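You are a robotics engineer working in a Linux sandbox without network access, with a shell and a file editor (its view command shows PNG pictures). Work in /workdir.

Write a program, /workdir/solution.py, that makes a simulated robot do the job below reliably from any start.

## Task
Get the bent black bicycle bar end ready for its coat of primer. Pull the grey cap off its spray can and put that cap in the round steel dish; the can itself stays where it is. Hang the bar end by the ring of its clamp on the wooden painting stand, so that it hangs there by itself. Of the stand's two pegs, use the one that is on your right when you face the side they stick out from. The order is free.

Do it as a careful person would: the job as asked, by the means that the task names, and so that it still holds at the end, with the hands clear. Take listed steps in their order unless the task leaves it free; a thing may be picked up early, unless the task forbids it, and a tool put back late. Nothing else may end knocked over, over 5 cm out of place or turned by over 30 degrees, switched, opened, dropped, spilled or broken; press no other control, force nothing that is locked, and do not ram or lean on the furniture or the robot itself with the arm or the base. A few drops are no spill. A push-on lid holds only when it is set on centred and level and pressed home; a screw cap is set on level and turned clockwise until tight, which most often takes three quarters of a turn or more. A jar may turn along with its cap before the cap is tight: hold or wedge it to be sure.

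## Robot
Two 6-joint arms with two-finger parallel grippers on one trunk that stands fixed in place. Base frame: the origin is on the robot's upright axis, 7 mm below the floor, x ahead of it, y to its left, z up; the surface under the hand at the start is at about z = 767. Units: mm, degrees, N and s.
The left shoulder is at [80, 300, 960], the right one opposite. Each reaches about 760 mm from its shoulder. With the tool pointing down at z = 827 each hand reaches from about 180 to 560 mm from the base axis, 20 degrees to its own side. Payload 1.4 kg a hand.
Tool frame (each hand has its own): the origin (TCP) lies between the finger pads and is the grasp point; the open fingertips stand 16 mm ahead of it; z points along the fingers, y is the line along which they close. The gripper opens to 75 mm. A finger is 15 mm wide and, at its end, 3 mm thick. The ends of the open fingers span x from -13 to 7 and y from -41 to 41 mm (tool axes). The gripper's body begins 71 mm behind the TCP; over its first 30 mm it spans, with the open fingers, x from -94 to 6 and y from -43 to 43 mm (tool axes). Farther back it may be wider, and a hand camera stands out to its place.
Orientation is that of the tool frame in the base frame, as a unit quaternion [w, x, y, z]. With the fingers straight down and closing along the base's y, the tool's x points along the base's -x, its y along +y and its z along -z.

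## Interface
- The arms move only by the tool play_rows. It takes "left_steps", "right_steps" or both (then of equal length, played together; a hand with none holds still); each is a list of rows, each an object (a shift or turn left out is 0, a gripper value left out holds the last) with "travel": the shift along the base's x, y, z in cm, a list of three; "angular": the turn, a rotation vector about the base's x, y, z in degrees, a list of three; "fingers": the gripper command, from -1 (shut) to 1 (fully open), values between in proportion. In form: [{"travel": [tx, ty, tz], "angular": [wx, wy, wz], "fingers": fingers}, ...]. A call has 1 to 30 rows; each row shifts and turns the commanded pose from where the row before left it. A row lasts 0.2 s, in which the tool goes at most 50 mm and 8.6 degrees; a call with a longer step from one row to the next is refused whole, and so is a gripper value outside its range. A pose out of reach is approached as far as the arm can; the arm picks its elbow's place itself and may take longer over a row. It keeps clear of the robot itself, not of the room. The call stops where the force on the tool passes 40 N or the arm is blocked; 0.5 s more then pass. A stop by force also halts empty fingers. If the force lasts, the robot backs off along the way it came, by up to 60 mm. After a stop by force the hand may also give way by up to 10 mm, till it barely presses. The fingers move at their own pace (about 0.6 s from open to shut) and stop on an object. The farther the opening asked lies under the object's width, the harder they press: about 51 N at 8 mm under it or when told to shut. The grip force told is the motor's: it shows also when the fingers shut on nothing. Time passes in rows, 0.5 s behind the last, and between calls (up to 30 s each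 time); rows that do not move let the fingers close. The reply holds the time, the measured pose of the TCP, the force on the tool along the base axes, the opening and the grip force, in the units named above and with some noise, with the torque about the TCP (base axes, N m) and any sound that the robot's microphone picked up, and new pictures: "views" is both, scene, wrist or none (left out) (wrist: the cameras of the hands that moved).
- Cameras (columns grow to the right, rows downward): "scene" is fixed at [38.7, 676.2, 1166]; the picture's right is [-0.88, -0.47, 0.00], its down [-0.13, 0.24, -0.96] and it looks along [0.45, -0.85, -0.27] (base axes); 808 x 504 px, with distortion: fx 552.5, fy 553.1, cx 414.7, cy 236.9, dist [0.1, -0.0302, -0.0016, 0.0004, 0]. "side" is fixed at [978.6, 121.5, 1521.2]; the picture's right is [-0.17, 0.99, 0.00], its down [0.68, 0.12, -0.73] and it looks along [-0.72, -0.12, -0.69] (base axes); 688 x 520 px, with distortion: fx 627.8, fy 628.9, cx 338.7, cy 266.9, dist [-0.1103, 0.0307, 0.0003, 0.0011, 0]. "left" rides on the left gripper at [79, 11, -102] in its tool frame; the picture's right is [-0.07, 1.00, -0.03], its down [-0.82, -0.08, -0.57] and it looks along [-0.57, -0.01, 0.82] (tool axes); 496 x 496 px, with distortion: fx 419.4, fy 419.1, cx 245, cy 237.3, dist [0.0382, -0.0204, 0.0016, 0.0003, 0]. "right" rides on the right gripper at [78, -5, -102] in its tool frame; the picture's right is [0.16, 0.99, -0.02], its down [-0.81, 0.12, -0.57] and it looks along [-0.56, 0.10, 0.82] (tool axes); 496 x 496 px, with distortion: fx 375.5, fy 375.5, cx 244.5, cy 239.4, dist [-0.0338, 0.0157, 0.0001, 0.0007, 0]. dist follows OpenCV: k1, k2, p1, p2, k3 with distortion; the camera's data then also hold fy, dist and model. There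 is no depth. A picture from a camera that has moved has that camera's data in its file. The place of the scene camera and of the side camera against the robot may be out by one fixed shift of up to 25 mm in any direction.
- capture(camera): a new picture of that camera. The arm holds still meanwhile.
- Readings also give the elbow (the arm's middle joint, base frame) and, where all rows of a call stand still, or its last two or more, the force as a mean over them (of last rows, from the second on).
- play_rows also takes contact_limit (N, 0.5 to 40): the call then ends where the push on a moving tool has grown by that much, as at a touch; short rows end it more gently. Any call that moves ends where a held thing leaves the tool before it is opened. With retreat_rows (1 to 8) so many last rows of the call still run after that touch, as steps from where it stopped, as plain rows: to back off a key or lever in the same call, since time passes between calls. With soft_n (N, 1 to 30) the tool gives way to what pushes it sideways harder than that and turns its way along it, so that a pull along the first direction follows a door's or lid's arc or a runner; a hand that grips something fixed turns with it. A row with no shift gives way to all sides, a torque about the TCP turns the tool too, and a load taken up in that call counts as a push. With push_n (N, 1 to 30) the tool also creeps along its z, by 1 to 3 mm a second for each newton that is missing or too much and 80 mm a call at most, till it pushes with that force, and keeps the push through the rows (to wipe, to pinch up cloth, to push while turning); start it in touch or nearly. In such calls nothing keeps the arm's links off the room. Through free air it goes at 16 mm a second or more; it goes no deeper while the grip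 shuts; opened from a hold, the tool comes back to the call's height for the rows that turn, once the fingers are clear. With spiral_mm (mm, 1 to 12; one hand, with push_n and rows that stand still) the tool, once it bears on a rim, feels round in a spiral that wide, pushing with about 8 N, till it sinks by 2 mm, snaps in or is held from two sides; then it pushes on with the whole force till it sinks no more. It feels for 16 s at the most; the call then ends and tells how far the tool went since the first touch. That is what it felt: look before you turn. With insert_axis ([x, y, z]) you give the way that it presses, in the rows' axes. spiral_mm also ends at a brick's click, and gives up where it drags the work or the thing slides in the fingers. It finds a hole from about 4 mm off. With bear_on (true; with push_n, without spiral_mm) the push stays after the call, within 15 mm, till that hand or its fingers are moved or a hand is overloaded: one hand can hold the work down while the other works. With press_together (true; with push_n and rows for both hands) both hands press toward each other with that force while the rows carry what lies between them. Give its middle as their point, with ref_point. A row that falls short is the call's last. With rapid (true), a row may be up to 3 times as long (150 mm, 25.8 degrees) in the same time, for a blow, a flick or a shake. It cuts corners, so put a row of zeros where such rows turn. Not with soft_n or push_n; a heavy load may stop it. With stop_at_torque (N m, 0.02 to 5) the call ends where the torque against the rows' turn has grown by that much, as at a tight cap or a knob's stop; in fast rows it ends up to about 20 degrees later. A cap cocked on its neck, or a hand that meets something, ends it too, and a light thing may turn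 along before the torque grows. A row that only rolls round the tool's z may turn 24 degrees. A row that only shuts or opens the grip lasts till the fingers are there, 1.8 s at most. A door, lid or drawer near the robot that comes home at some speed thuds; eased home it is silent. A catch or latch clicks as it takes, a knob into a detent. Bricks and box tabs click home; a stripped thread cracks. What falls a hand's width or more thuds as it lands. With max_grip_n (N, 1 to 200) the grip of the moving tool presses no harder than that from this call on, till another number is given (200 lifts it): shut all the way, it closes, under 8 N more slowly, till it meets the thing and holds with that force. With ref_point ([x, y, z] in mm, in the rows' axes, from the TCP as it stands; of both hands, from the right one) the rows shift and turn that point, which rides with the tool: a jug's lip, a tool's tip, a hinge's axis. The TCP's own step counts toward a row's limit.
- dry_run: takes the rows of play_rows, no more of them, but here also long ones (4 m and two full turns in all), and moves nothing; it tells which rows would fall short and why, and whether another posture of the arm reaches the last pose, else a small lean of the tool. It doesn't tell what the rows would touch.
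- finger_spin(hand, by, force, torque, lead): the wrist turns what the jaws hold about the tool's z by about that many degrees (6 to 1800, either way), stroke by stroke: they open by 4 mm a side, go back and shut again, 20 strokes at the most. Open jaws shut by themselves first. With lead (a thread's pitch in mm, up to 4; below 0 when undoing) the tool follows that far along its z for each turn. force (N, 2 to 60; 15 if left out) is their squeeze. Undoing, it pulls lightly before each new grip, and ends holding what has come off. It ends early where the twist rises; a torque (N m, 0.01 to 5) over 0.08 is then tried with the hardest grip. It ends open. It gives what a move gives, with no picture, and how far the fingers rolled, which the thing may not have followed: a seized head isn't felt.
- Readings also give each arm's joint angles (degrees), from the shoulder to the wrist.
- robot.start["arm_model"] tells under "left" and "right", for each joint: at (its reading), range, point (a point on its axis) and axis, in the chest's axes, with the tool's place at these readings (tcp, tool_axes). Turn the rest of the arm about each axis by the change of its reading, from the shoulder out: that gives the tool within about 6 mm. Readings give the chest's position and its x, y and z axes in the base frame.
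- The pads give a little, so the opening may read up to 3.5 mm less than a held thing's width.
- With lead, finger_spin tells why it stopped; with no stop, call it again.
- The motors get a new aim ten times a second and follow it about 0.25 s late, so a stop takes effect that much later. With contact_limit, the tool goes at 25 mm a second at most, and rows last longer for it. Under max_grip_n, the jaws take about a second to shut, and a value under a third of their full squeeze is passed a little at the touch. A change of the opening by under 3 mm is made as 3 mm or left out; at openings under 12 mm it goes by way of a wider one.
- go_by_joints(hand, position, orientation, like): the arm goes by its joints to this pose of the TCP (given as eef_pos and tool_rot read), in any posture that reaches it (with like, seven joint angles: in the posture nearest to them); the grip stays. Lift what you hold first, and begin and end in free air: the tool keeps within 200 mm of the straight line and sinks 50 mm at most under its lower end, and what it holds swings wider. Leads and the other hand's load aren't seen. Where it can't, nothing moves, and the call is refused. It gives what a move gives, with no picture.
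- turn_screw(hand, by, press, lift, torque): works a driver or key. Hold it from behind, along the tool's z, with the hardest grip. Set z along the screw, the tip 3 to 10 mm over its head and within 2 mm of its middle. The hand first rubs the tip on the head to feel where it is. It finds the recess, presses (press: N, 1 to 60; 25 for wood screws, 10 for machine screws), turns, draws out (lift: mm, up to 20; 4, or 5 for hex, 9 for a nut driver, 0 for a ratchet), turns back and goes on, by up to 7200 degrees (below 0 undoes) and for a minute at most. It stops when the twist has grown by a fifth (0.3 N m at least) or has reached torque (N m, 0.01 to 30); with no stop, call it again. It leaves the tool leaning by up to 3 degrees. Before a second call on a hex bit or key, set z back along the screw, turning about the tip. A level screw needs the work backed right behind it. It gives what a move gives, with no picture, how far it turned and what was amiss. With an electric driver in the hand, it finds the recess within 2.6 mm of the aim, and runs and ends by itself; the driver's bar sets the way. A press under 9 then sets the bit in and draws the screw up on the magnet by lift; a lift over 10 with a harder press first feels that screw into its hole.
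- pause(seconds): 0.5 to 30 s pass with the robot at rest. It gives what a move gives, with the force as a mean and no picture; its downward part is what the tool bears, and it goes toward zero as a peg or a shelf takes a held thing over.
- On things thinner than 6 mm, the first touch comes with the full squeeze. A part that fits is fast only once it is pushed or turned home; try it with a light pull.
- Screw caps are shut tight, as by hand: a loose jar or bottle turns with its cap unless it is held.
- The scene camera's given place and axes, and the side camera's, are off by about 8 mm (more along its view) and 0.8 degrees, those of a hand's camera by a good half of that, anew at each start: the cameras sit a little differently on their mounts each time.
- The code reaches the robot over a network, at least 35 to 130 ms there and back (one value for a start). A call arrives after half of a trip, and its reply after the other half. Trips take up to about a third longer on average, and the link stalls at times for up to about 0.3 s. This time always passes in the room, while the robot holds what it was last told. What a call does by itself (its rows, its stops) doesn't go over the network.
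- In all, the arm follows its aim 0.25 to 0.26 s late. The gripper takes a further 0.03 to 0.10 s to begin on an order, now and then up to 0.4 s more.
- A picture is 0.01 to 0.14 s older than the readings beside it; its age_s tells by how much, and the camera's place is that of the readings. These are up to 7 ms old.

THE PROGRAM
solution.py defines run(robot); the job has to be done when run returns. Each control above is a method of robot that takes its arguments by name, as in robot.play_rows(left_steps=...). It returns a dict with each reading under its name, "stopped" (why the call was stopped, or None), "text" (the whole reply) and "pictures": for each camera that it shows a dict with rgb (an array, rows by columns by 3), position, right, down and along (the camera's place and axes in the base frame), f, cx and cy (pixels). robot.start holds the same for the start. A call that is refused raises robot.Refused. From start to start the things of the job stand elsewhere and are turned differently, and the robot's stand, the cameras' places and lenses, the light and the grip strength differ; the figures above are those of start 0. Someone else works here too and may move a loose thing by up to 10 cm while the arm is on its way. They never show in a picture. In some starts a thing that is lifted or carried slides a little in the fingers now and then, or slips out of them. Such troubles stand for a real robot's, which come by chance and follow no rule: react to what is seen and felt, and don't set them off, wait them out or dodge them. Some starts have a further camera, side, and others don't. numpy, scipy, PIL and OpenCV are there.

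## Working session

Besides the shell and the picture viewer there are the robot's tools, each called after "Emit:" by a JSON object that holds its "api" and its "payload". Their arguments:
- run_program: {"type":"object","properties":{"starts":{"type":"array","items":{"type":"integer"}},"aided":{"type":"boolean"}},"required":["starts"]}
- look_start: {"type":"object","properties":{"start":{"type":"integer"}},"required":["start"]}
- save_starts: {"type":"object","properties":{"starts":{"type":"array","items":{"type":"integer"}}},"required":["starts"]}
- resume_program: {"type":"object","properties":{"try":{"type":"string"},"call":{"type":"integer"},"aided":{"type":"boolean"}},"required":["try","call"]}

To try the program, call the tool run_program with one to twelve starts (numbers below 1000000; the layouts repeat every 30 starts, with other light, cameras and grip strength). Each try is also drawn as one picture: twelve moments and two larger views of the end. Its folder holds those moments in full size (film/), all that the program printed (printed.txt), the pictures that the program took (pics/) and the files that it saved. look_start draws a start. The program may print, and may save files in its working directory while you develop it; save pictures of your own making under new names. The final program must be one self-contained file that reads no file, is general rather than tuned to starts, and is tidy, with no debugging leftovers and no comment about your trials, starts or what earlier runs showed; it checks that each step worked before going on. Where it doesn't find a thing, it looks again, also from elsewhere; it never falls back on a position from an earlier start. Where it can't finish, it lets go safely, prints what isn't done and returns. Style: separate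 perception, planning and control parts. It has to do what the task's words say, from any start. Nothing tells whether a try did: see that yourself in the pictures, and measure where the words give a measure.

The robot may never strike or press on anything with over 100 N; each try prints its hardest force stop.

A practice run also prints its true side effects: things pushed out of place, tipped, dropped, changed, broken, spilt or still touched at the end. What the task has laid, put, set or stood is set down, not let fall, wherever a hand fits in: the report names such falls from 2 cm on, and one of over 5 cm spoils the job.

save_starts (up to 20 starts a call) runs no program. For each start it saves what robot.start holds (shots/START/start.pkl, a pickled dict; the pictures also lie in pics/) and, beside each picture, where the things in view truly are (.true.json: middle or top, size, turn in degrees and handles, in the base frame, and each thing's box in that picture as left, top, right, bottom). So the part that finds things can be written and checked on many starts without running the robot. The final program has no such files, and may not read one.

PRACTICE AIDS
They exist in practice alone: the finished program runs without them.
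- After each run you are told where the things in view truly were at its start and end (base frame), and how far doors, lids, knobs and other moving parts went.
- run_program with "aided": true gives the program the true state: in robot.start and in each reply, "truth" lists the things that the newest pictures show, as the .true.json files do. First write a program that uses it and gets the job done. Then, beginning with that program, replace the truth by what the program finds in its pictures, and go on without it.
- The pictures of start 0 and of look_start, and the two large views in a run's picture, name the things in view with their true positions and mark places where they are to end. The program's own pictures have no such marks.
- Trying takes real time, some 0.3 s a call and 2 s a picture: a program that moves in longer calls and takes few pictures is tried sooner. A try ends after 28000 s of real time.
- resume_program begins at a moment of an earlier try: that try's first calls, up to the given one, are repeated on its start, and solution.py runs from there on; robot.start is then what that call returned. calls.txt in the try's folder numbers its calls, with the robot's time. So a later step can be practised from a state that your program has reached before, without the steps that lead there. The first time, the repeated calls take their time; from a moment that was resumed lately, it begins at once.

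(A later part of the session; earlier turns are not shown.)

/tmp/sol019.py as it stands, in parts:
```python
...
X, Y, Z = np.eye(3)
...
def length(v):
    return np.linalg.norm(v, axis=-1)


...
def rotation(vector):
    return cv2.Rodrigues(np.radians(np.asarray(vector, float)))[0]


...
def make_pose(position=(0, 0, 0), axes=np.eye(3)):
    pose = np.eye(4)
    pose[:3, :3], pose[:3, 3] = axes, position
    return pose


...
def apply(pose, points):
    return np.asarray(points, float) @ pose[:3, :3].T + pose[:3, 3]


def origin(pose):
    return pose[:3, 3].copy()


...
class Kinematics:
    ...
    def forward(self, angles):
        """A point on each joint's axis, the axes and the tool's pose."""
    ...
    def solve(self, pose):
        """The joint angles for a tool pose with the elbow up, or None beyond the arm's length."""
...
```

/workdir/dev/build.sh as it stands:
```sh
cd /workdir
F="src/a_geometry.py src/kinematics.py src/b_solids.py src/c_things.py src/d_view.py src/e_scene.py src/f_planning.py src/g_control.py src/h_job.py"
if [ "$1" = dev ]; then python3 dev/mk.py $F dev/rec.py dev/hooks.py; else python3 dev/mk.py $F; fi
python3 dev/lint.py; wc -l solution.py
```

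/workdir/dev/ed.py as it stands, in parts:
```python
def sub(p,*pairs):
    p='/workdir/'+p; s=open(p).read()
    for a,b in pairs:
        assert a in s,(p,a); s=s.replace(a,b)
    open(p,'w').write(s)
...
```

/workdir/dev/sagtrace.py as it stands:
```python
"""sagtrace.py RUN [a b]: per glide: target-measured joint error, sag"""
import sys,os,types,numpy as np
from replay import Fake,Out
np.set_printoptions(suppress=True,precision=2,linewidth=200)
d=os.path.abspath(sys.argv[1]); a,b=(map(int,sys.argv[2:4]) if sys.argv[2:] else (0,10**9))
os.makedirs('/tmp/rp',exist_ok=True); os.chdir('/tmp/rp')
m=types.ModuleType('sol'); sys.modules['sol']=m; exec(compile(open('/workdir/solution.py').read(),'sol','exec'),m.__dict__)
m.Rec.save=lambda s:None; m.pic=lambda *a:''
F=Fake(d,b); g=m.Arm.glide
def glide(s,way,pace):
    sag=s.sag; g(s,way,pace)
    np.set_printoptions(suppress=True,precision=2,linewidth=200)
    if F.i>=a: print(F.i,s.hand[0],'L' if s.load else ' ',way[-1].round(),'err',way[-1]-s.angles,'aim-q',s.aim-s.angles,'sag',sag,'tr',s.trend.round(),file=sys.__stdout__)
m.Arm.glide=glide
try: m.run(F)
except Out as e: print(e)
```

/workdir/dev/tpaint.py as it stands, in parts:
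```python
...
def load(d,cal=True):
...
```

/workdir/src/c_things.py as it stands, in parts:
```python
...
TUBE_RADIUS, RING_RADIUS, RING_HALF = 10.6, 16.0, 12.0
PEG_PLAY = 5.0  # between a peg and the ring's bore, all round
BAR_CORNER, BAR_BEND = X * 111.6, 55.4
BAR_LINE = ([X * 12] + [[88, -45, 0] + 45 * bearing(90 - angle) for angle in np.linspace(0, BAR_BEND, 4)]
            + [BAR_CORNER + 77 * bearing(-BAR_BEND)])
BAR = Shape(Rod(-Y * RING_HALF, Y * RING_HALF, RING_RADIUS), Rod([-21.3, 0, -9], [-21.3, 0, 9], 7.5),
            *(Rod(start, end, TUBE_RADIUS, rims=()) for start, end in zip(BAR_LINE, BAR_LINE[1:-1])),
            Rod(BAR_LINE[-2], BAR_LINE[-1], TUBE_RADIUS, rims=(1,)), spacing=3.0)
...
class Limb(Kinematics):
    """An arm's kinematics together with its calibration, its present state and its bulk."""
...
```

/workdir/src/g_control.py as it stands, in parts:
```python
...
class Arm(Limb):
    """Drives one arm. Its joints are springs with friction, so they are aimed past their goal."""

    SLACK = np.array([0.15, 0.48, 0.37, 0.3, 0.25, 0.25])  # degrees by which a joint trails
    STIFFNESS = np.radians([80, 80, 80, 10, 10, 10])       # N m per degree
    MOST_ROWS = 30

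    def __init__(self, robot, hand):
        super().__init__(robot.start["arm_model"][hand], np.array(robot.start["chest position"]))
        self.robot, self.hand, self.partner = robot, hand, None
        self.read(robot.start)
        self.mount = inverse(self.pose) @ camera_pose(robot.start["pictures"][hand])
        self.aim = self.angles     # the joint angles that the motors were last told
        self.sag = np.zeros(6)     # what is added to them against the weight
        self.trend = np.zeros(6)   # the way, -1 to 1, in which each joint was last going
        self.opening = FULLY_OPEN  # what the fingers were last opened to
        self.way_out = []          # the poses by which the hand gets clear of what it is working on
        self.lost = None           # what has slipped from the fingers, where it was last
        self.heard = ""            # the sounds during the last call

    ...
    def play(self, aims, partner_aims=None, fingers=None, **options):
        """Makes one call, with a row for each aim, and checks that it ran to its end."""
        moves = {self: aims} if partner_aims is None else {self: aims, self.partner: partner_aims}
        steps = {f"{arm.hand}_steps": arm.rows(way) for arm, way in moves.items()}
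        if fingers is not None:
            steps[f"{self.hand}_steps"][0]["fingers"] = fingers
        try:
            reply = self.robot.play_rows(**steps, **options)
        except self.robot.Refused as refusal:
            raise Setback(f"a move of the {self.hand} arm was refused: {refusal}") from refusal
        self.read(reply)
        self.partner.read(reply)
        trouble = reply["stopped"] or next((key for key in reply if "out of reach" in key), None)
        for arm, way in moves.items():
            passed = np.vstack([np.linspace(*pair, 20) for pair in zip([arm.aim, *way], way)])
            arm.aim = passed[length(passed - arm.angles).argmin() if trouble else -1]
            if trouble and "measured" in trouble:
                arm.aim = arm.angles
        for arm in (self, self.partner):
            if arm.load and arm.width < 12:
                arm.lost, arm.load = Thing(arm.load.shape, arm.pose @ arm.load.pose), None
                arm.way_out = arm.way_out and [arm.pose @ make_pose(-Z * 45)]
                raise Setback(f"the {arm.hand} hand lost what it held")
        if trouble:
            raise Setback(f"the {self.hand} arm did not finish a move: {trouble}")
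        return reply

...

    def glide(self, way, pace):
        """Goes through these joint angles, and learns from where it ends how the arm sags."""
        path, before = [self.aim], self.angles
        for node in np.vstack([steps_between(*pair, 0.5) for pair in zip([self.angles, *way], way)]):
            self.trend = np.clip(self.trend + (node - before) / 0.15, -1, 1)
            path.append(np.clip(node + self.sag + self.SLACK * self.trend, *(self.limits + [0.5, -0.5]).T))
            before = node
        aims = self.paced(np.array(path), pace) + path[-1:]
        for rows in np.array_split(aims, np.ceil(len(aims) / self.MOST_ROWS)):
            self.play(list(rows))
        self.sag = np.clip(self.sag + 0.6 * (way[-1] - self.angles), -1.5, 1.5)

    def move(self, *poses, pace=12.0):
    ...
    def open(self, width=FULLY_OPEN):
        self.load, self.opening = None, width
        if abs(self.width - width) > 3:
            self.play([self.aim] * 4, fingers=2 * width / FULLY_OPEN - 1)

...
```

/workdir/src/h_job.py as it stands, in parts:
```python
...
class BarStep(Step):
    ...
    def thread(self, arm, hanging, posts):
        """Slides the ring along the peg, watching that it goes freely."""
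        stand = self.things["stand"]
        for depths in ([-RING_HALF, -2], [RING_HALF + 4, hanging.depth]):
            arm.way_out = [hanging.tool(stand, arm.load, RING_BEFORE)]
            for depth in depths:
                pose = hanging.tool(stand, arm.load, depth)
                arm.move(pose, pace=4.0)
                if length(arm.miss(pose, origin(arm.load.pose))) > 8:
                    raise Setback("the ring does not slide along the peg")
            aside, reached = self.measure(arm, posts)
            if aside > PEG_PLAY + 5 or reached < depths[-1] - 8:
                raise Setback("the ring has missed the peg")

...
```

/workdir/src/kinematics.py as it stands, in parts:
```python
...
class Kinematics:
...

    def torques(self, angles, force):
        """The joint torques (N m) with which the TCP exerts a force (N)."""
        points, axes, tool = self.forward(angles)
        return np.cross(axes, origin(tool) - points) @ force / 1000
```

```bash
cd /workdir/dev && cat > fric.py <<'EOF'
import sys,glob,pickle; sys.path.insert(0,'/workdir/src')
from c_things import *
def rd(r,h): return make_pose(r[h+'_eef_pos'],Rotation.from_quat(np.roll(r[h+'_tool_rot'],-1)).as_matrix())
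out=[]
for d in sorted(glob.glob('../runs/01[78]_*')+glob.glob('../runs/02[12]_*')):
    try: st,calls=pickle.load(open(d+'/calls.pkl','rb'))
    except Exception: continue
    L={h:Limb(st['arm_model'][h],np.array(st['chest position'])) for h in ('left','right')}; cmd={h:rd(st,h) for h in L}; q0={h:L[h].solve(cmd[h]) for h in L}
    for i,(nm,kw,r,_) in enumerate(calls,1):
        if r.get('stopped') or any('out of reach' in k for k in r): break
        for h in L:
            rows=kw.get(h+'_steps')
            if not rows: continue
            A=[L[h].solve(cmd[h])]
            for row in rows:
                cmd[h]=make_pose(origin(cmd[h])+10*np.array(row['travel']),rotation(row['angular'])@cmd[h][:3,:3]); A.append(L[h].solve(cmd[h]))
            q=L[h].solve(rd(r,h))
            if q is None or any(a is None for a in A): continue
            p,ax,T=L[h].forward(q)
            pts=[p[2],p[3],apply(T,[-30,0,-110]),origin(T)]
            G=np.array([[np.cross(ax[j],m-p[j])[2]/1000*(j<=last) for j in range(6)] for m,last in zip(pts,(1,2,5,5))])
            out.append(dict(run=d[8:],i=i,h=h,A=np.array(A),q=q,q0=q0[h],G=G,w=r[h+'_gripper_width'],z=origin(T)[2],both='left_steps' in kw and 'right_steps' in kw)); q0[h]=q
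pickle.dump(out,open('/tmp/fric.pkl','wb')); print(len(out))
EOF
python3 fric.py
cat > fric2.py <<'EOF'
import pickle,numpy as np
from scipy.optimize import least_squares
np.set_printoptions(suppress=True,precision=2,linewidth=200)
D=pickle.load(open('/tmp/fric.pkl','rb'))
M=np.array([1.5,1.2,1.0,0])*9.8
for j in range(6):
    R=[]
    for d in D:
        if d['both'] or d['z']<830: continue
        a=d['A'][:,j]; da=np.diff(a); s=np.sign(a[-1]-a[max(0,len(a)-5)])
        k=len(da)
        while k>0 and da[k-1]*s>=-1e-6: k-=1
        if abs(a[-1]-a[k])<2.5: continue
        R.append((d['run']+d['h'][0],s,M@d['G'][:,j],a[-1]-d['q'][j],d['w']<25,d['G'][3,j]))
    ids=np.array([r[0] for r in R]); s,T,y,ld,Gl=np.array([r[1:] for r in R],float).T
    def fit(X,y):
        r=least_squares(lambda p:X@p-y,np.zeros(X.shape[1]),loss='soft_l1',f_scale=.2); return r.x,np.sqrt(np.mean(np.minimum(r.fun**2,1)))
    print('J',j+1,len(R),'T',np.percentile(T,[5,50,95]),'const',*fit(np.c_[s],y),'\n    full',*fit(np.c_[s,s*abs(T),T,0*s+1,ld*Gl],y))
    P=[fit(np.c_[s,s*abs(T),T][ids==k],y[ids==k]) for k in sorted(set(ids)) if (ids==k).sum()>12]
    if P: print('    per run',np.percentile([p[0] for p in P],[10,50,90],axis=0).T.tolist().__repr__()[:0],np.percentile([p[0] for p in P],[10,50,90],axis=0).T.ravel(),np.mean([p[1] for p in P]))
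EOF
python3 fric2.py
```

```text
3980
J 1 1505 T [0. 0. 0.] const [0.21] 0.20313305244050145 
    full [0.21 0.   0.   0.02 0.  ] 0.20283362287674236
    per run  [0.15 0.22 0.28 0.   0.   0.   0.   0.   0.  ] 0.17105390621226857
J 2 1750 T [-13.05  -7.11  -2.46] const [0.49] 0.3530290857196812 
    full [ 0.1   0.06  0.01 -0.05  0.71] 0.26824379743070487
    per run  [-0.04  0.13  0.25  0.04  0.05  0.08 -0.    0.02  0.04] 0.23861050243787235
J 3 1788 T [-6.28 -5.43 -4.67] const [0.38] 0.3644599461045513 
    full [ 0.12  0.05  0.   -0.04  0.54] 0.3490564512780049
    per run  [-0.81  0.06  1.21 -0.14  0.05  0.22 -0.03  0.02  0.05] 0.2902402402438861
J 4 1731 T [-1.12 -0.51 -0.15] const [0.37] 0.42665432776710327 
    full [0.25 0.25 0.05 0.01 5.84] 0.354069984054925
    per run  [ 0.02  0.24  0.41 -0.12  0.25  0.88 -0.21  0.19  0.62] 0.3586632491102301
J 5 1259 T [-0.24 -0.01  0.08] const [0.32] 0.25458002738001784 
    full [0.26 0.66 0.43 0.06 4.43] 0.23301549463803886
    per run  [ 0.17  0.28  0.35 -1.74  0.54  1.63 -0.64  0.35  1.59] 0.2145236481435268
J 6 1365 T [-0.01 -0.    0.03] const [0.25] 0.27493822584058425 
    full [ 0.25  0.45 -0.1   0.06  6.95] 0.26797567870989936
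    per run  [  0.19   0.24   0.35 -24.09   0.34   8.02 -12.78   1.03  22.34] 0.24338674658341503
```

```bash
cd /workdir/dev
python3 - <<'EOF'
from ed import *
sub('src/kinematics.py',('''    def torques(self, angles, force):
        """The joint torques (N m) with which the TCP exerts a force (N)."""
        points, axes, tool = self.forward(angles)
        return np.cross(axes, origin(tool) - points) @ force / 1000
''','''    def torques(self, angles, force, point=np.zeros(3)):
        """The joint torques (N m) with which a point of the tool frame exerts a force (N)."""
        points, axes, tool = self.forward(angles)
        return np.cross(axes, apply(tool, point) - points) @ force / 1000

    def own_torques(self, angles):
        """The joint torques (N m) that bear the weights (N) of the elbow, the wrist and the hand."""
        points, axes, tool = self.forward(angles)
        weights = ((15, points[2], 2), (12, points[3], 3), (10, apply(tool, [-30, 0, -110]), 6))
        return sum(weight * np.cross(axes, place - points)[:, 2] * (np.arange(6) < bearers)
                   for weight, place, bearers in weights) / 1000
'''))
sub('src/g_control.py',
('''    SLACK = np.array([0.15, 0.48, 0.37, 0.3, 0.25, 0.25])  # degrees by which a joint trails
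    STIFFNESS = np.radians([80, 80, 80, 10, 10, 10])       # N m per degree
''','''    STIFFNESS = np.radians([80, 80, 80, 10, 10, 10])       # N m per degree
    SLACK = np.array([0.16, 0.1, 0.09, 0.14, 0.22, 0.24])  # degrees by which an unloaded joint trails
    FRICTION = 0.07                                        # the share of its torque that a joint loses
'''),
('''        self.sag = np.zeros(6)     # what is added to them against the weight
''','''        self.adrift = False        # whether a stop has left that aim uncertain
        self.sag = np.zeros(6)     # by how much the joints have lately fallen short
'''),
('''            arm.aim = passed[length(passed - arm.angles).argmin() if trouble else -1]
''','''            arm.aim = passed[length(passed - arm.angles).argmin() if trouble else -1]
            arm.adrift = arm.adrift or bool(trouble)
'''),
('''    def glide(self, way, pace):
''','''    def allowance(self, angles):
        """How far past these angles the joints have to be aimed, against friction and the load's weight."""
        slack = self.SLACK + self.FRICTION * np.abs(self.own_torques(angles)) / self.STIFFNESS
        carrying = self.load and self.load.shape is BAR
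        lift = self.torques(angles, Z * BAR_WEIGHT, self.load.middle) / self.STIFFNESS if carrying else 0
        return self.sag + lift + slack * self.trend

    def glide(self, way, pace):
'''),
('''node + self.sag + self.SLACK * self.trend,''','''node + self.allowance(node),'''),
('''        self.sag = np.clip(self.sag + 0.6 * (way[-1] - self.angles), -1.5, 1.5)
''','''        shortfall = np.clip(way[-1] - self.angles, -3, 3)
        if self.adrift:
            self.aim, self.adrift = self.aim - shortfall, False
        else:
            self.sag = np.clip(self.sag + 0.6 * shortfall, -2.5, 2.5)
'''))
sub('src/c_things.py',('''PEG_PLAY = 5.0  # between a peg and the ring's bore, all round
''','''PEG_PLAY = 5.0    # between a peg and the ring's bore, all round
BAR_WEIGHT = 1.0  # N
'''))
sub('src/h_job.py',('''for depths in ([-RING_HALF, -2], [RING_HALF + 4, hanging.depth]):''','''for depths in ([-RING_HALF - 4, -RING_HALF, -2], [RING_HALF + 4, hanging.depth]):'''))
EOF
cd .. && sh dev/build.sh dev && cat dev/sm.py
```

```text
2295 solution.py
import sys,re,glob,numpy as np
ds=sys.argv[1:] or [sorted(glob.glob('/workdir/runs/*'))[-1].split('/')[-1][:3]]
nums=lambda s:np.array(re.findall(r'-?\d+\.?\d*',s),float)
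for d in [x for p in ds for x in sorted(glob.glob('/workdir/runs/%s*'%p))]:
    out=[d.split('start')[-1]]; pull=0
    for l in open(d+'/log.txt'):
        l=re.sub(r'\s+',' ',l).strip().replace('[ ','['); br=re.findall(r'\[([^\]]*)\]',l)
        if l.startswith('pull'): pull=l.split()[1]
        elif 'HEARD' in l: out.append(l.split()[0]+' '+l.split(' [')[0].split('HEARD ')[1]+('@%s'%pull if 'pop' in l else ''))
        elif 'SETBACK' in l or 'Error' in l: out.append('\n   '+l)
        elif l.startswith('PLAN cap'): out.append('hold '+l.split()[3][0])
        elif l.startswith('PLAN bar'): out.append('bar %s x%d %s%s'%(l.split()[2][0],nums(br[0])[0],nums(br[1]).round().astype(int),' via %s'%nums(br[2])[:2].astype(int) if len(br)>2 else ''))
        elif l.startswith('PLAN'): out.append('H '+' '.join(l.split()[1:5]))
        elif ' see ' in l:
            sup=float(re.search(r'(\d\.\d\d)/',l).group(1))
            if 'False' in l or np.abs(nums(br[1])).max()>14 or sup<.58: out.append('\n   '+l)
        elif ' load ' in l:
            sup=float(re.search(r'(\d\.\d\d)/',l).group(1))
            if sup<.55 or np.abs(nums(br[0])).max()>5 or np.abs(nums(br[1])).max()>5: out.append('\n   '+l)
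        elif ' REL ' in l: out.append('R%s%s'%(l.split()[2],nums(br[0]).round().astype(int)))
        elif l.startswith('settle') and np.abs(nums(br[0])).max()>3.5: out.append(l)
        elif l.startswith('move') and np.abs(nums(br[0])).max()>11: out.append(l)
        elif l.startswith(('END','WARN')): out.append(l)
    print(re.sub(r'\[ +','[',' | '.join(out)).replace('| \n','\n'))
```

Emit:
{"api": "run_program", "payload": {"starts": [202,209,184,208,204,187]}}

```text
start 202: the program ran to its end; ended at 491 s after 173 calls; force stops 0; side effects: none; picture: runs/023_start202/film.png
truly, at the start (base frame, mm): grey primer spray can middle [449.0, 67.0, 849.0], turned 64.0 degrees; grey primer can cap middle [449.0, 67.0, 940.0], turned 64.0 degrees; steel parts dish middle [416.0, -224.0, 783.0], turned -91.0 degrees; right bar end middle [566.0, 220.0, 775.0], turned 179.0 degrees; right dowel top [716.0, -86.0, 1021.0], turned -165.0 degrees; hex key middle [393.0, -438.0, 764.0], turned 37.0 degrees; bar of polishing compound middle [472.0, -461.0, 774.0], turned -97.0 degrees; gloss blue spray can middle [658.0, 356.0, 849.0], turned -58.0 degrees; gloss blue can cap middle [658.0, 356.0, 940.0], turned -58.0 degrees; polishing mop middle [643.0, -348.0, 784.0], turned -36.0 degrees; pinch bolt middle [655.0, 190.0, 782.0], turned 179.0 degrees; gloss red spray can middle [662.0, 480.0, 849.0], turned -137.0 degrees; gloss red can cap middle [662.0, 480.0, 940.0], turned -137.0 degrees; sanding block middle [411.0, -655.0, 776.0], turned -130.0 degrees; painting stand middle [784.0, -68.0, 906.0], turned -165.0 degrees
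truly, at the end (base frame, mm): grey primer spray can middle [449.0, 67.0, 849.0], turned 65.0 degrees; grey primer can cap middle [422.0, -223.0, 799.0], turned 31.0 degrees; steel parts dish middle [416.0, -224.0, 783.0], turned -91.0 degrees; right bar end middle [713.0, -63.0, 941.0], turned 56.0 degrees; right dowel top [716.0, -86.0, 1021.0], turned -165.0 degrees; hex key middle [393.0, -438.0, 764.0], turned 37.0 degrees; bar of polishing compound middle [472.0, -461.0, 774.0], turned -97.0 degrees; grey primer spray nozzle middle [449.0, 67.0, 946.0], slid to -0.0 (shut 0.0, open 3.0); gloss blue can cap middle [658.0, 356.0, 940.0], turned -58.0 degrees; gloss red can cap middle [662.0, 480.0, 940.0], turned -137.0 degrees; sanding block middle [411.0, -655.0, 776.0], turned -130.0 degrees; gloss blue spray can middle [658.0, 356.0, 849.0], turned -58.0 degrees
truly, parts that move: grey primer spray nozzle slides from 0 (shut) to 3 (open) mm: -0 at the start, -0 to -0 on the way, -0 at the end; table vice screw turns from -634 (shut) to 2336 (open) degrees: 0 at the start, 0 to 0 on the way, 0 at the end
The job is done.

start 209: the program ran to its end; ended at 396 s after 141 calls; force stops 0; side effects: none; picture: runs/023_start209/film.png
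truly, at the start (base frame, mm): grey primer spray can middle [447.0, 31.0, 853.0], turned 166.0 degrees; grey primer can cap middle [447.0, 31.0, 944.0], turned 166.0 degrees; steel parts dish middle [374.0, -156.0, 788.0], turned -78.0 degrees; right bar end middle [497.0, 299.0, 780.0], turned -180.0 degrees; right dowel top [681.0, -8.0, 1026.0], turned -154.0 degrees; bar of polishing compound middle [458.0, -424.0, 778.0], turned -89.0 degrees; hex key middle [402.0, -426.0, 768.0], turned -113.0 degrees; pinch bolt middle [587.0, 271.0, 786.0], turned -180.0 degrees; gloss blue spray can middle [572.0, 450.0, 853.0], turned -126.0 degrees; gloss blue can cap middle [572.0, 450.0, 944.0], turned -126.0 degrees; gloss red can cap middle [568.0, 542.0, 944.0], turned -52.0 degrees; sanding block middle [455.0, -590.0, 781.0], turned -72.0 degrees; polishing mop middle [674.0, -192.0, 789.0], turned -35.0 degrees; blue rag middle [778.0, 321.0, 766.0], its own corners [[693.0, 385.0, 766.0], [714.0, 237.0, 766.0], [861.0, 258.0, 766.0], [841.0, 405.0, 766.0]], 100% lying open
truly, at the end (base frame, mm): grey primer spray can middle [447.0, 31.0, 853.0], turned 166.0 degrees; grey primer can cap middle [375.0, -157.0, 803.0], turned 157.0 degrees; steel parts dish middle [374.0, -156.0, 788.0], turned -78.0 degrees; right bar end middle [672.0, 13.0, 946.0], turned 79.0 degrees; right dowel top [681.0, -8.0, 1026.0], turned -154.0 degrees; pinch bolt middle [682.0, -16.0, 1035.0], turned 79.0 degrees; painting stand middle [744.0, 23.0, 911.0], turned -154.0 degrees; grey primer spray nozzle middle [447.0, 31.0, 951.0], slid to -0.0 (shut 0.0, open 3.0); polishing mop middle [674.0, -192.0, 789.0], turned -35.0 degrees; hex key middle [402.0, -426.0, 768.0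], turned -113.0 degrees; bar of polishing compound middle [458.0, -424.0, 778.0], turned -89.0 degrees; sanding block middle [455.0, -590.0, 781.0], turned -72.0 degrees; table vice screw middle [872.0, -346.0, 957.0], turned to 0.0 degrees (shut -634.0, open 2336.0); blue rag middle [778.0, 321.0, 766.0], its own corners [[693.0, 385.0, 766.0], [714.0, 237.0, 766.0], [861.0, 258.0, 766.0], [841.0, 405.0, 766.0]], 100% lying open; table vice jaw middle [954.0, -335.0, 957.0], slid to 0.0 (shut -7.0, open 26.0)
truly, parts that move: grey primer spray nozzle slides from 0 (shut) to 3 (open) mm: -0 at the start, -0 to -0 on the way, -0 at the end; table vice screw turns from -634 (shut) to 2336 (open) degrees: 0 at the start, 0 to 0 on the way, 0 at the end; table vice jaw slides from -7 (shut) to 26 (open) mm: 0 at the start, 0 to 0 on the way, 0 at the end
Setback in hanging the bar end on the right peg: there is no free way for the left arm.
Setback in hanging the bar end on the right peg: there is no free way for the left arm.
Setback in hanging the bar end on the right peg: there is no free way for the left arm.
Setback in hanging the bar end on the right peg: there is no free way for the left arm.
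Setback in hanging the bar end on the right peg: there is no free way for the left arm.
Setback in hanging the bar end on the right peg: there is no free way for the left arm.
Not done: hanging the bar end on the right peg.

start 184: the program ran to its end; ended at 406 s after 146 calls; force stops 0; side effects: none; picture: runs/023_start184/film.png
truly, at the start (base frame, mm): grey primer spray can middle [478.0, -42.0, 843.0], turned 70.0 degrees; grey primer can cap middle [478.0, -42.0, 934.0], turned 70.0 degrees; steel parts dish middle [394.0, -269.0, 775.0], turned 5.0 degrees; right bar end middle [498.0, 260.0, 770.0], turned 173.0 degrees; right dowel top [638.0, -47.0, 1016.0], turned -165.0 degrees; bar of polishing compound middle [389.0, -435.0, 768.0], turned -94.0 degrees; polishing mop middle [541.0, -255.0, 778.0], turned -33.0 degrees; gloss blue spray can middle [583.0, 381.0, 843.0], turned -108.0 degrees; gloss blue can cap middle [583.0, 381.0, 934.0], turned -108.0 degrees; hex key middle [305.0, -428.0, 758.0], turned -80.0 degrees; pinch bolt middle [584.0, 220.0, 776.0], turned 173.0 degrees; gloss red spray can middle [585.0, 503.0, 843.0], turned -38.0 degrees; gloss red can cap middle [585.0, 503.0, 934.0], turned -38.0 degrees; sanding block middle [367.0, -620.0, 770.0], turned -129.0 degrees; blue rag middle [765.0, 259.0, 756.0], its own corners [[687.0, 330.0, 756.0], [693.0, 181.0, 756.0], [842.0, 188.0, 756.0], [836.0, 336.0, 756.0]], 100% lying open; painting stand middle [706.0, -28.0, 900.0], turned -165.0 degrees
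truly, at the end (base frame, mm): grey primer spray can middle [478.0, -42.0, 843.0], turned 70.0 degrees; grey primer can cap middle [395.0, -270.0, 791.0], turned 50.0 degrees; steel parts dish middle [394.0, -269.0, 775.0], turned 5.0 degrees; right bar end middle [636.0, -34.0, 935.0], turned 62.0 degrees; right dowel top [638.0, -47.0, 1016.0], turned -165.0 degrees; hex key middle [305.0, -428.0, 758.0], turned -80.0 degrees; bar of polishing compound middle [389.0, -435.0, 768.0], turned -94.0 degrees; gloss blue can cap middle [583.0, 381.0, 934.0], turned -108.0 degrees; gloss red can cap middle [585.0, 503.0, 934.0], turned -38.0 degrees; gloss blue spray can middle [583.0, 381.0, 843.0], turned -108.0 degrees; sanding block middle [367.0, -620.0, 770.0], turned -129.0 degrees; gloss red spray can middle [585.0, 503.0, 843.0], turned -38.0 degrees; grey primer spray nozzle middle [478.0, -42.0, 940.0], slid to -0.0 (shut 0.0, open 3.0); polishing mop middle [541.0, -255.0, 778.0], turned -33.0 degrees
truly, parts that move: table vice screw turns from -634 (shut) to 2336 (open) degrees: 0 at the start, 0 to 0 on the way, 0 at the end; grey primer spray nozzle slides from 0 (shut) to 3 (open) mm: -0 at the start, -0 to -0 on the way, -0 at the end; quill lock lever turns from 0 (shut) to 70 (open) degrees: 0 at the start, 0 to 0 on the way, 0 at the end; table vice jaw slides from -7 (shut) to 26 (open) mm: 0 at the start, 0 to 0 on the way, 0 at the end
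The job is done.

start 208: the program ran to its end; ended at 448 s after 154 calls; force stops 0; side effects: none; picture: runs/023_start208/film.png
truly, at the start (base frame, mm): grey primer spray can middle [448.0, 12.0, 848.0], turned -58.0 degrees; grey primer can cap middle [448.0, 12.0, 940.0], turned -58.0 degrees; steel parts dish middle [356.0, -257.0, 782.0], turned 72.0 degrees; right bar end middle [447.0, 257.0, 775.0], turned -175.0 degrees; right dowel top [607.0, -41.0, 1021.0], turned -159.0 degrees; gloss blue spray can middle [511.0, 400.0, 848.0], turned -57.0 degrees; gloss blue can cap middle [511.0, 400.0, 940.0], turned -57.0 degrees; bar of polishing compound middle [416.0, -441.0, 773.0], turned -86.0 degrees; pinch bolt middle [539.0, 236.0, 781.0], turned -175.0 degrees; hex key middle [337.0, -455.0, 763.0], turned -76.0 degrees; polishing mop middle [579.0, -344.0, 784.0], turned -49.0 degrees; gloss red spray can middle [518.0, 522.0, 848.0], turned -27.0 degrees; gloss red can cap middle [518.0, 522.0, 940.0], turned -27.0 degrees; sanding block middle [384.0, -606.0, 776.0], turned -89.0 degrees; blue rag middle [724.0, 280.0, 762.0], its own corners [[639.0, 344.0, 762.0], [660.0, 196.0, 762.0], [808.0, 217.0, 762.0], [788.0, 363.0, 762.0]], 100% lying open; painting stand middle [672.0, -16.0, 906.0], turned -159.0 degrees
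truly, at the end (base frame, mm): grey primer spray can middle [449.0, 12.0, 848.0], turned -58.0 degrees; grey primer can cap middle [357.0, -256.0, 798.0], turned -59.0 degrees; steel parts dish middle [356.0, -257.0, 782.0], turned 72.0 degrees; right bar end middle [602.0, -20.0, 941.0], turned 63.0 degrees; right dowel top [607.0, -41.0, 1021.0], turned -159.0 degrees; gloss blue can cap middle [511.0, 400.0, 940.0], turned -57.0 degrees; gloss red can cap middle [518.0, 522.0, 940.0], turned -27.0 degrees; hex key middle [337.0, -455.0, 763.0], turned -76.0 degrees; gloss blue spray can middle [511.0, 400.0, 848.0], turned -57.0 degrees; bar of polishing compound middle [416.0, -441.0, 773.0], turned -86.0 degrees; gloss red spray can middle [518.0, 522.0, 848.0], turned -27.0 degrees; sanding block middle [384.0, -606.0, 776.0], turned -89.0 degrees; grey primer spray nozzle middle [449.0, 12.0, 946.0], slid to -0.0 (shut 0.0, open 3.0); polishing mop middle [579.0, -344.0, 784.0], turned -49.0 degrees
truly, parts that move: table vice screw turns from -634 (shut) to 2336 (open) degrees: 0 at the start, 0 to 0 on the way, 0 at the end; grey primer spray nozzle slides from 0 (shut) to 3 (open) mm: -0 at the start, -0 to -0 on the way, -0 at the end; table vice jaw slides from -7 (shut) to 26 (open) mm: 0 at the start, 0 to 0 on the way, 0 at the end
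The job is done.

start 204: the program ran to its end; ended at 485 s after 150 calls; force stops 0; side effects: none; picture: runs/023_start204/film.png
truly, at the start (base frame, mm): grey primer spray can middle [584.0, -66.0, 838.0], turned 104.0 degrees; grey primer can cap middle [584.0, -66.0, 929.0], turned 104.0 degrees; steel parts dish middle [595.0, -229.0, 772.0], turned -120.0 degrees; right bar end middle [394.0, 205.0, 765.0], turned -135.0 degrees; right dowel top [707.0, 97.0, 1011.0], turned -117.0 degrees; pinch bolt middle [478.0, 249.0, 771.0], turned -135.0 degrees; gloss blue spray can middle [370.0, 383.0, 838.0], turned -46.0 degrees; gloss blue can cap middle [370.0, 383.0, 929.0], turned -46.0 degrees; blue rag middle [588.0, 411.0, 751.0], its own corners [[482.0, 408.0, 751.0], [590.0, 305.0, 751.0], [693.0, 413.0, 751.0], [586.0, 516.0, 751.0]], 100% lying open; gloss red spray can middle [268.0, 466.0, 838.0], turned -40.0 degrees; gloss red can cap middle [268.0, 466.0, 929.0], turned -40.0 degrees; painting stand middle [738.0, 160.0, 895.0], turned -117.0 degrees; hex key middle [727.0, -405.0, 753.0], turned -26.0 degrees; bar of polishing compound middle [805.0, -352.0, 763.0], turned -45.0 degrees
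truly, at the end (base frame, mm): grey primer spray can middle [584.0, -65.0, 838.0], turned 104.0 degrees; grey primer can cap middle [601.0, -227.0, 788.0], turned 76.0 degrees; steel parts dish middle [595.0, -229.0, 772.0], turned -120.0 degrees; right bar end middle [676.0, 113.0, 932.0], turned 113.0 degrees; right dowel top [707.0, 97.0, 1011.0], turned -117.0 degrees; pinch bolt middle [702.0, 98.0, 1021.0], turned 113.0 degrees; painting stand middle [738.0, 160.0, 895.0], turned -117.0 degrees; grey primer spray nozzle middle [584.0, -65.0, 935.0], slid to -0.0 (shut 0.0, open 3.0); polishing mop middle [816.0, -193.0, 773.0], turned -45.0 degrees; blue rag middle [588.0, 411.0, 751.0], its own corners [[482.0, 408.0, 751.0], [590.0, 305.0, 751.0], [693.0, 413.0, 751.0], [586.0, 516.0, 751.0]], 100% lying open; gloss blue can cap middle [370.0, 383.0, 929.0], turned -46.0 degrees; gloss blue spray can middle [370.0, 383.0, 838.0], turned -46.0 degrees; table vice screw middle [1076.0, -54.0, 942.0], turned to 0.0 degrees (shut -634.0, open 2336.0)
truly, parts that move: grey primer spray nozzle slides from 0 (shut) to 3 (open) mm: -0 at the start, -0 to -0 on the way, -0 at the end; table vice screw turns from -634 (shut) to 2336 (open) degrees: 0 at the start, 0 to 0 on the way, 0 at the end
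Setback in hanging the bar end on the right peg: the left arm did not finish a move: left hand out of reach, approached as far as the arm can.
Setback in hanging the bar end on the right peg: the right arm did not finish a move: right hand out of reach, approached as far as the arm can.
Setback in hanging the bar end on the right peg: the right arm did not finish a move: right hand out of reach, approached as far as the arm can.
Setback in hanging the bar end on the right peg: the right arm did not finish a move: right hand out of reach, approached as far as the arm can.
Setback in hanging the bar end on the right peg: the right arm did not finish a move: right hand out of reach, approached as far as the arm can.
Setback in hanging the bar end on the right peg: the right arm did not finish a move: right hand out of reach, approached as far as the arm can.
Not done: hanging the bar end on the right peg.

start 187: the program ran to its end; ended at 513 s after 182 calls; force stops 0; side effects: none; picture: runs/023_start187/film.png
truly, at the start (base frame, mm): grey primer spray can middle [498.0, -28.0, 838.0], turned 160.0 degrees; grey primer can cap middle [498.0, -28.0, 930.0], turned 160.0 degrees; steel parts dish middle [419.0, -165.0, 773.0], turned -80.0 degrees; right bar end middle [542.0, 223.0, 765.0], turned 177.0 degrees; right dowel top [665.0, -81.0, 1011.0], turned -164.0 degrees; hex key middle [363.0, -448.0, 753.0], turned -112.0 degrees; bar of polishing compound middle [436.0, -494.0, 763.0], turned -94.0 degrees; gloss blue spray can middle [620.0, 346.0, 838.0], turned -107.0 degrees; gloss blue can cap middle [620.0, 346.0, 930.0], turned -107.0 degrees; polishing mop middle [625.0, -366.0, 774.0], turned -130.0 degrees; gloss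 red spray can middle [602.0, 474.0, 838.0], turned -67.0 degrees; gloss red can cap middle [602.0, 474.0, 930.0], turned -67.0 degrees; pinch bolt middle [630.0, 190.0, 772.0], turned 177.0 degrees; sanding block middle [489.0, -643.0, 766.0], turned -62.0 degrees; painting stand middle [732.0, -62.0, 896.0], turned -164.0 degrees; blue rag middle [805.0, 227.0, 752.0], its own corners [[725.0, 297.0, 752.0], [736.0, 148.0, 752.0], [884.0, 159.0, 752.0], [874.0, 306.0, 752.0]], 100% lying open
truly, at the end (base frame, mm): grey primer spray can middle [498.0, -28.0, 838.0], turned 160.0 degrees; grey primer can cap middle [422.0, -164.0, 788.0], turned 148.0 degrees; steel parts dish middle [419.0, -165.0, 773.0], turned -80.0 degrees; right bar end middle [664.0, -74.0, 930.0], turned 82.0 degrees; right dowel top [665.0, -81.0, 1011.0], turned -164.0 degrees; hex key middle [363.0, -448.0, 753.0], turned -112.0 degrees; gloss red can cap middle [602.0, 474.0, 930.0], turned -67.0 degrees; bar of polishing compound middle [436.0, -494.0, 763.0], turned -94.0 degrees; gloss blue can cap middle [620.0, 346.0, 930.0], turned -107.0 degrees; gloss red spray can middle [602.0, 474.0, 838.0], turned -67.0 degrees; gloss blue spray can middle [620.0, 346.0, 838.0], turned -107.0 degrees; grey primer spray nozzle middle [498.0, -28.0, 936.0], slid to -0.0 (shut 0.0, open 3.0)
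truly, parts that move: grey primer spray nozzle slides from 0 (shut) to 3 (open) mm: -0 at the start, -0 to -0 on the way, -0 at the end; table vice screw turns from -634 (shut) to 2336 (open) degrees: 0 at the start, 0 to 0 on the way, 0 at the end
The job is done.
```

```bash
cd /workdir/dev && python3 sm.py 023 | cut -c1-420; tail -32 ../runs/023_start209/log.txt | cut -c1-170 | head -24; echo; tail -36 ../runs/023_start204/log.txt | cut -c1-170
```

```text
184 | hold l | #58 pop@15.5 | bar l x74 [-16   0] | H 40 40 8 34 | R2[1 -40  -1] | R2[-2 -22   2] | R2[2 -3 -3] | R2[0 35  0] 
   #143 see r bar end True 0.80/0.97 [643.8 -63. 999.4] d [9.2 -22. -11.3] tilt 87.2 v47 | END #146 78
187 | hold l | #59 pop@11.0 | bar l x140 [0 14] via [485 105] | bar r x141 [16  0] | H 80 30 -8 54 | R2[-2 -42  -1] | R2[-1 -20   0] | R2[1 -1 -2] | R2[-2 53  3] | END #182 77
202 | hold l | #56 pop@15.5 | bar l x140 [0 28] via [485 -45] | move l [3.9 -5.7 13.2] | bar r x140 [0 14] | H 10 10 0 45 | R2[-2 -43  -2] | R2[-2 -21   0] | R2[0 -1 -1] | R2[-1 44 -1] | END #173 79
204 | hold l | #56 pop@9.5 | bar l x74 [-16   0] | H 0 0 8 34 | R2[-4 -40   3] | R2[-1 -20   0] | R1[1 -2  0] | R1[4 34 -1] 
   #132 SETBACK the left arm did not finish a move: left hand out of reach, approached as far as the arm can 
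   #133 SETBACK the right arm did not finish a move: right hand out of reach, approached as far as the arm can 
   #133 SETBACK there is no free way for the left arm 
   #134 SETBACK the right arm did not finish a move: right hand out of reach, approached as far as the arm can 
   #134 SETBACK there is no free way for the left arm 
   #135 SETBACK the right arm did not finish a move: right hand out of reach, approached as far as the arm can 
   #136 SETBACK the right arm did not finish a move: right hand out of reach, approached as far as the arm can 
   #136 SETBACK there is no free way for the left arm 
   #137 SETBACK the right arm did not finish a move: right hand out of reach, approached as far as the arm can 
   #137 SETBACK there is no free way for the left arm 
   #138 SETBACK the right arm did not finish a move: right hand out of reach, approached as far as the arm can 
   #139 SETBACK the right arm did not finish a move: right hand out of reach, approached as far as the arm can 
   #139 SETBACK there is no free way for the left arm 
   #140 SETBACK the right arm did not finish a move: right hand out of reach, approached as far as the arm can 
   #140 SETBACK there is no free way for the left arm 
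   #141 SETBACK the right arm did not finish a move: right hand out of reach, approached as far as the arm can 
   #142 SETBACK the right arm did not finish a move: right hand out of reach, approached as far as the arm can 
   #142 SETBACK there is no free way for the left arm 
   #143 SETBACK the right arm did not finish a move: right hand out of reach, approached as far as the arm can 
   #143 SETBACK there is no free way for the left arm 
   #144 SETBACK the right arm did not finish a move: right hand out of reach, approached as far as the arm can 
   #145 SETBACK the right arm did not finish a move: right hand out of reach, approached as far as the arm can 
   #145 SETBACK there is no free way for the left arm 
   #146 SETBACK the right arm did not finish a move: right hand out of reach, approached as far as the arm can 
   #146 SETBACK there is no free way for the left arm 
   #147 SETBACK the right arm did not finish a move: right hand out of reach, approached as far as the arm can 
   #148 SETBACK the right arm did not finish a move: right hand out of reach, approached as far as the arm can 
   #148 SETBACK there is no free way for the left arm 
   #149 SETBACK the right arm did not finish a move: right hand out of reach, approached as far as the arm can 
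   #149 SETBACK there is no free way for the left arm 
   #149 SETBACK there is no free way for the left arm 
   #150 SETBACK the right arm did not finish a move: right hand out of reach, approached as far as the arm can | END #150 170
208 | hold l | #56 pop@6.5 | bar l x74 [-16   0] 
   #106 load 0.00/0.00 [0. 0. 0.] [0. 0. 0.] z4.9 v30 | H 30 10 0 45 
   #115 load 0.00/0.00 [0. 0. 0.] [0. 0. 0.] z4.9 v31 | R2[-7 -41  -1] | R2[0 -19   1] | R2[-2 -2 -1] | R1[3 46 -1] | END #154 77
209 | hold l | #57 pop@15.5 
   #64 load 0.76/0.64 [1.1 0.2 -0.2] [0.4 6. -0.3] z4.6 v16 | bar l x48 [-16   0] | H 0 0 0 45 | R2[-5 -39  -3] | R2[-1 -20   1] | R2[1 -2  0] | R2[-1 45  0] 
   #141 SETBACK there is no free way for the left arm 
   #141 SETBACK there is no free way for the left arm 
   #141 SETBACK there is no free way for the left arm 
   #141 SETBACK there is no free way for the left arm 
   #141 SETBACK there is no free way for the left arm 
   #141 SETBACK there is no free way for the left arm 
   #141 SETBACK there is no free way for the left arm 
   #141 SETBACK there is no free way for the left arm 
   #141 SETBACK there is no free way for the left arm 
   #141 SETBACK there is no free way for the left arm 
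   #141 SETBACK there is no free way for the left arm 
   #141 SETBACK there is no free way for the left arm 
   #141 SETBACK there is no free way for the left arm 
   #141 SETBACK there is no free way for the left arm 
   #141 SETBACK there is no free way for the left arm 
   #141 SETBACK there is no free way for the left arm 
   #141 SETBACK there is no free way for the left arm 
   #141 SETBACK there is no free way for the left arm 
   #141 SETBACK there is no free way for the left arm | END #141 274
#141 SETBACK there is no free way for the left arm
   slow route 11
#141 SETBACK there is no free way for the left arm
   slow route 11
#141 SETBACK there is no free way for the left arm
   slow route 11
#141 SETBACK there is no free way for the left arm
   slow route 11
#141 SETBACK there is no free way for the left arm
   slow route 11
#141 SETBACK there is no free way for the left arm
   slow route 11
#141 SETBACK there is no free way for the left arm
   slow route 11
#141 SETBACK there is no free way for the left arm
   slow route 11
#141 SETBACK there is no free way for the left arm
   slow route 10
#141 SETBACK there is no free way for the left arm
   slow route 10
#141 SETBACK there is no free way for the left arm
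   slow route 10
#141 SETBACK there is no free way for the left arm
   slow route 11

#136 SETBACK there is no free way for the left arm
#137 SETBACK the right arm did not finish a move: right hand out of reach, approached as far as the arm can
   slow route 7
#137 SETBACK there is no free way for the left arm
#138 SETBACK the right arm did not finish a move: right hand out of reach, approached as far as the arm can
#139 SETBACK the right arm did not finish a move: right hand out of reach, approached as far as the arm can
   slow route 8
#139 SETBACK there is no free way for the left arm
#140 SETBACK the right arm did not finish a move: right hand out of reach, approached as far as the arm can
   slow route 7
#140 SETBACK there is no free way for the left arm
#141 SETBACK the right arm did not finish a move: right hand out of reach, approached as far as the arm can
#142 SETBACK the right arm did not finish a move: right hand out of reach, approached as far as the arm can
   slow route 8
#142 SETBACK there is no free way for the left arm
#143 SETBACK the right arm did not finish a move: right hand out of reach, approached as far as the arm can
   slow route 7
#143 SETBACK there is no free way for the left arm
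#144 SETBACK the right arm did not finish a move: right hand out of reach, approached as far as the arm can
#145 SETBACK the right arm did not finish a move: right hand out of reach, approached as far as the arm can
   slow route 8
#145 SETBACK there is no free way for the left arm
#146 SETBACK the right arm did not finish a move: right hand out of reach, approached as far as the arm can
   slow route 8
#146 SETBACK there is no free way for the left arm
#147 SETBACK the right arm did not finish a move: right hand out of reach, approached as far as the arm can
#148 SETBACK the right arm did not finish a move: right hand out of reach, approached as far as the arm can
   slow route 8
#148 SETBACK there is no free way for the left arm
#149 SETBACK the right arm did not finish a move: right hand out of reach, approached as far as the arm can
   slow route 8
#149 SETBACK there is no free way for the left arm
   slow route 7
#149 SETBACK there is no free way for the left arm
#150 SETBACK the right arm did not finish a move: right hand out of reach, approached as far as the arm can
END #150 170
```

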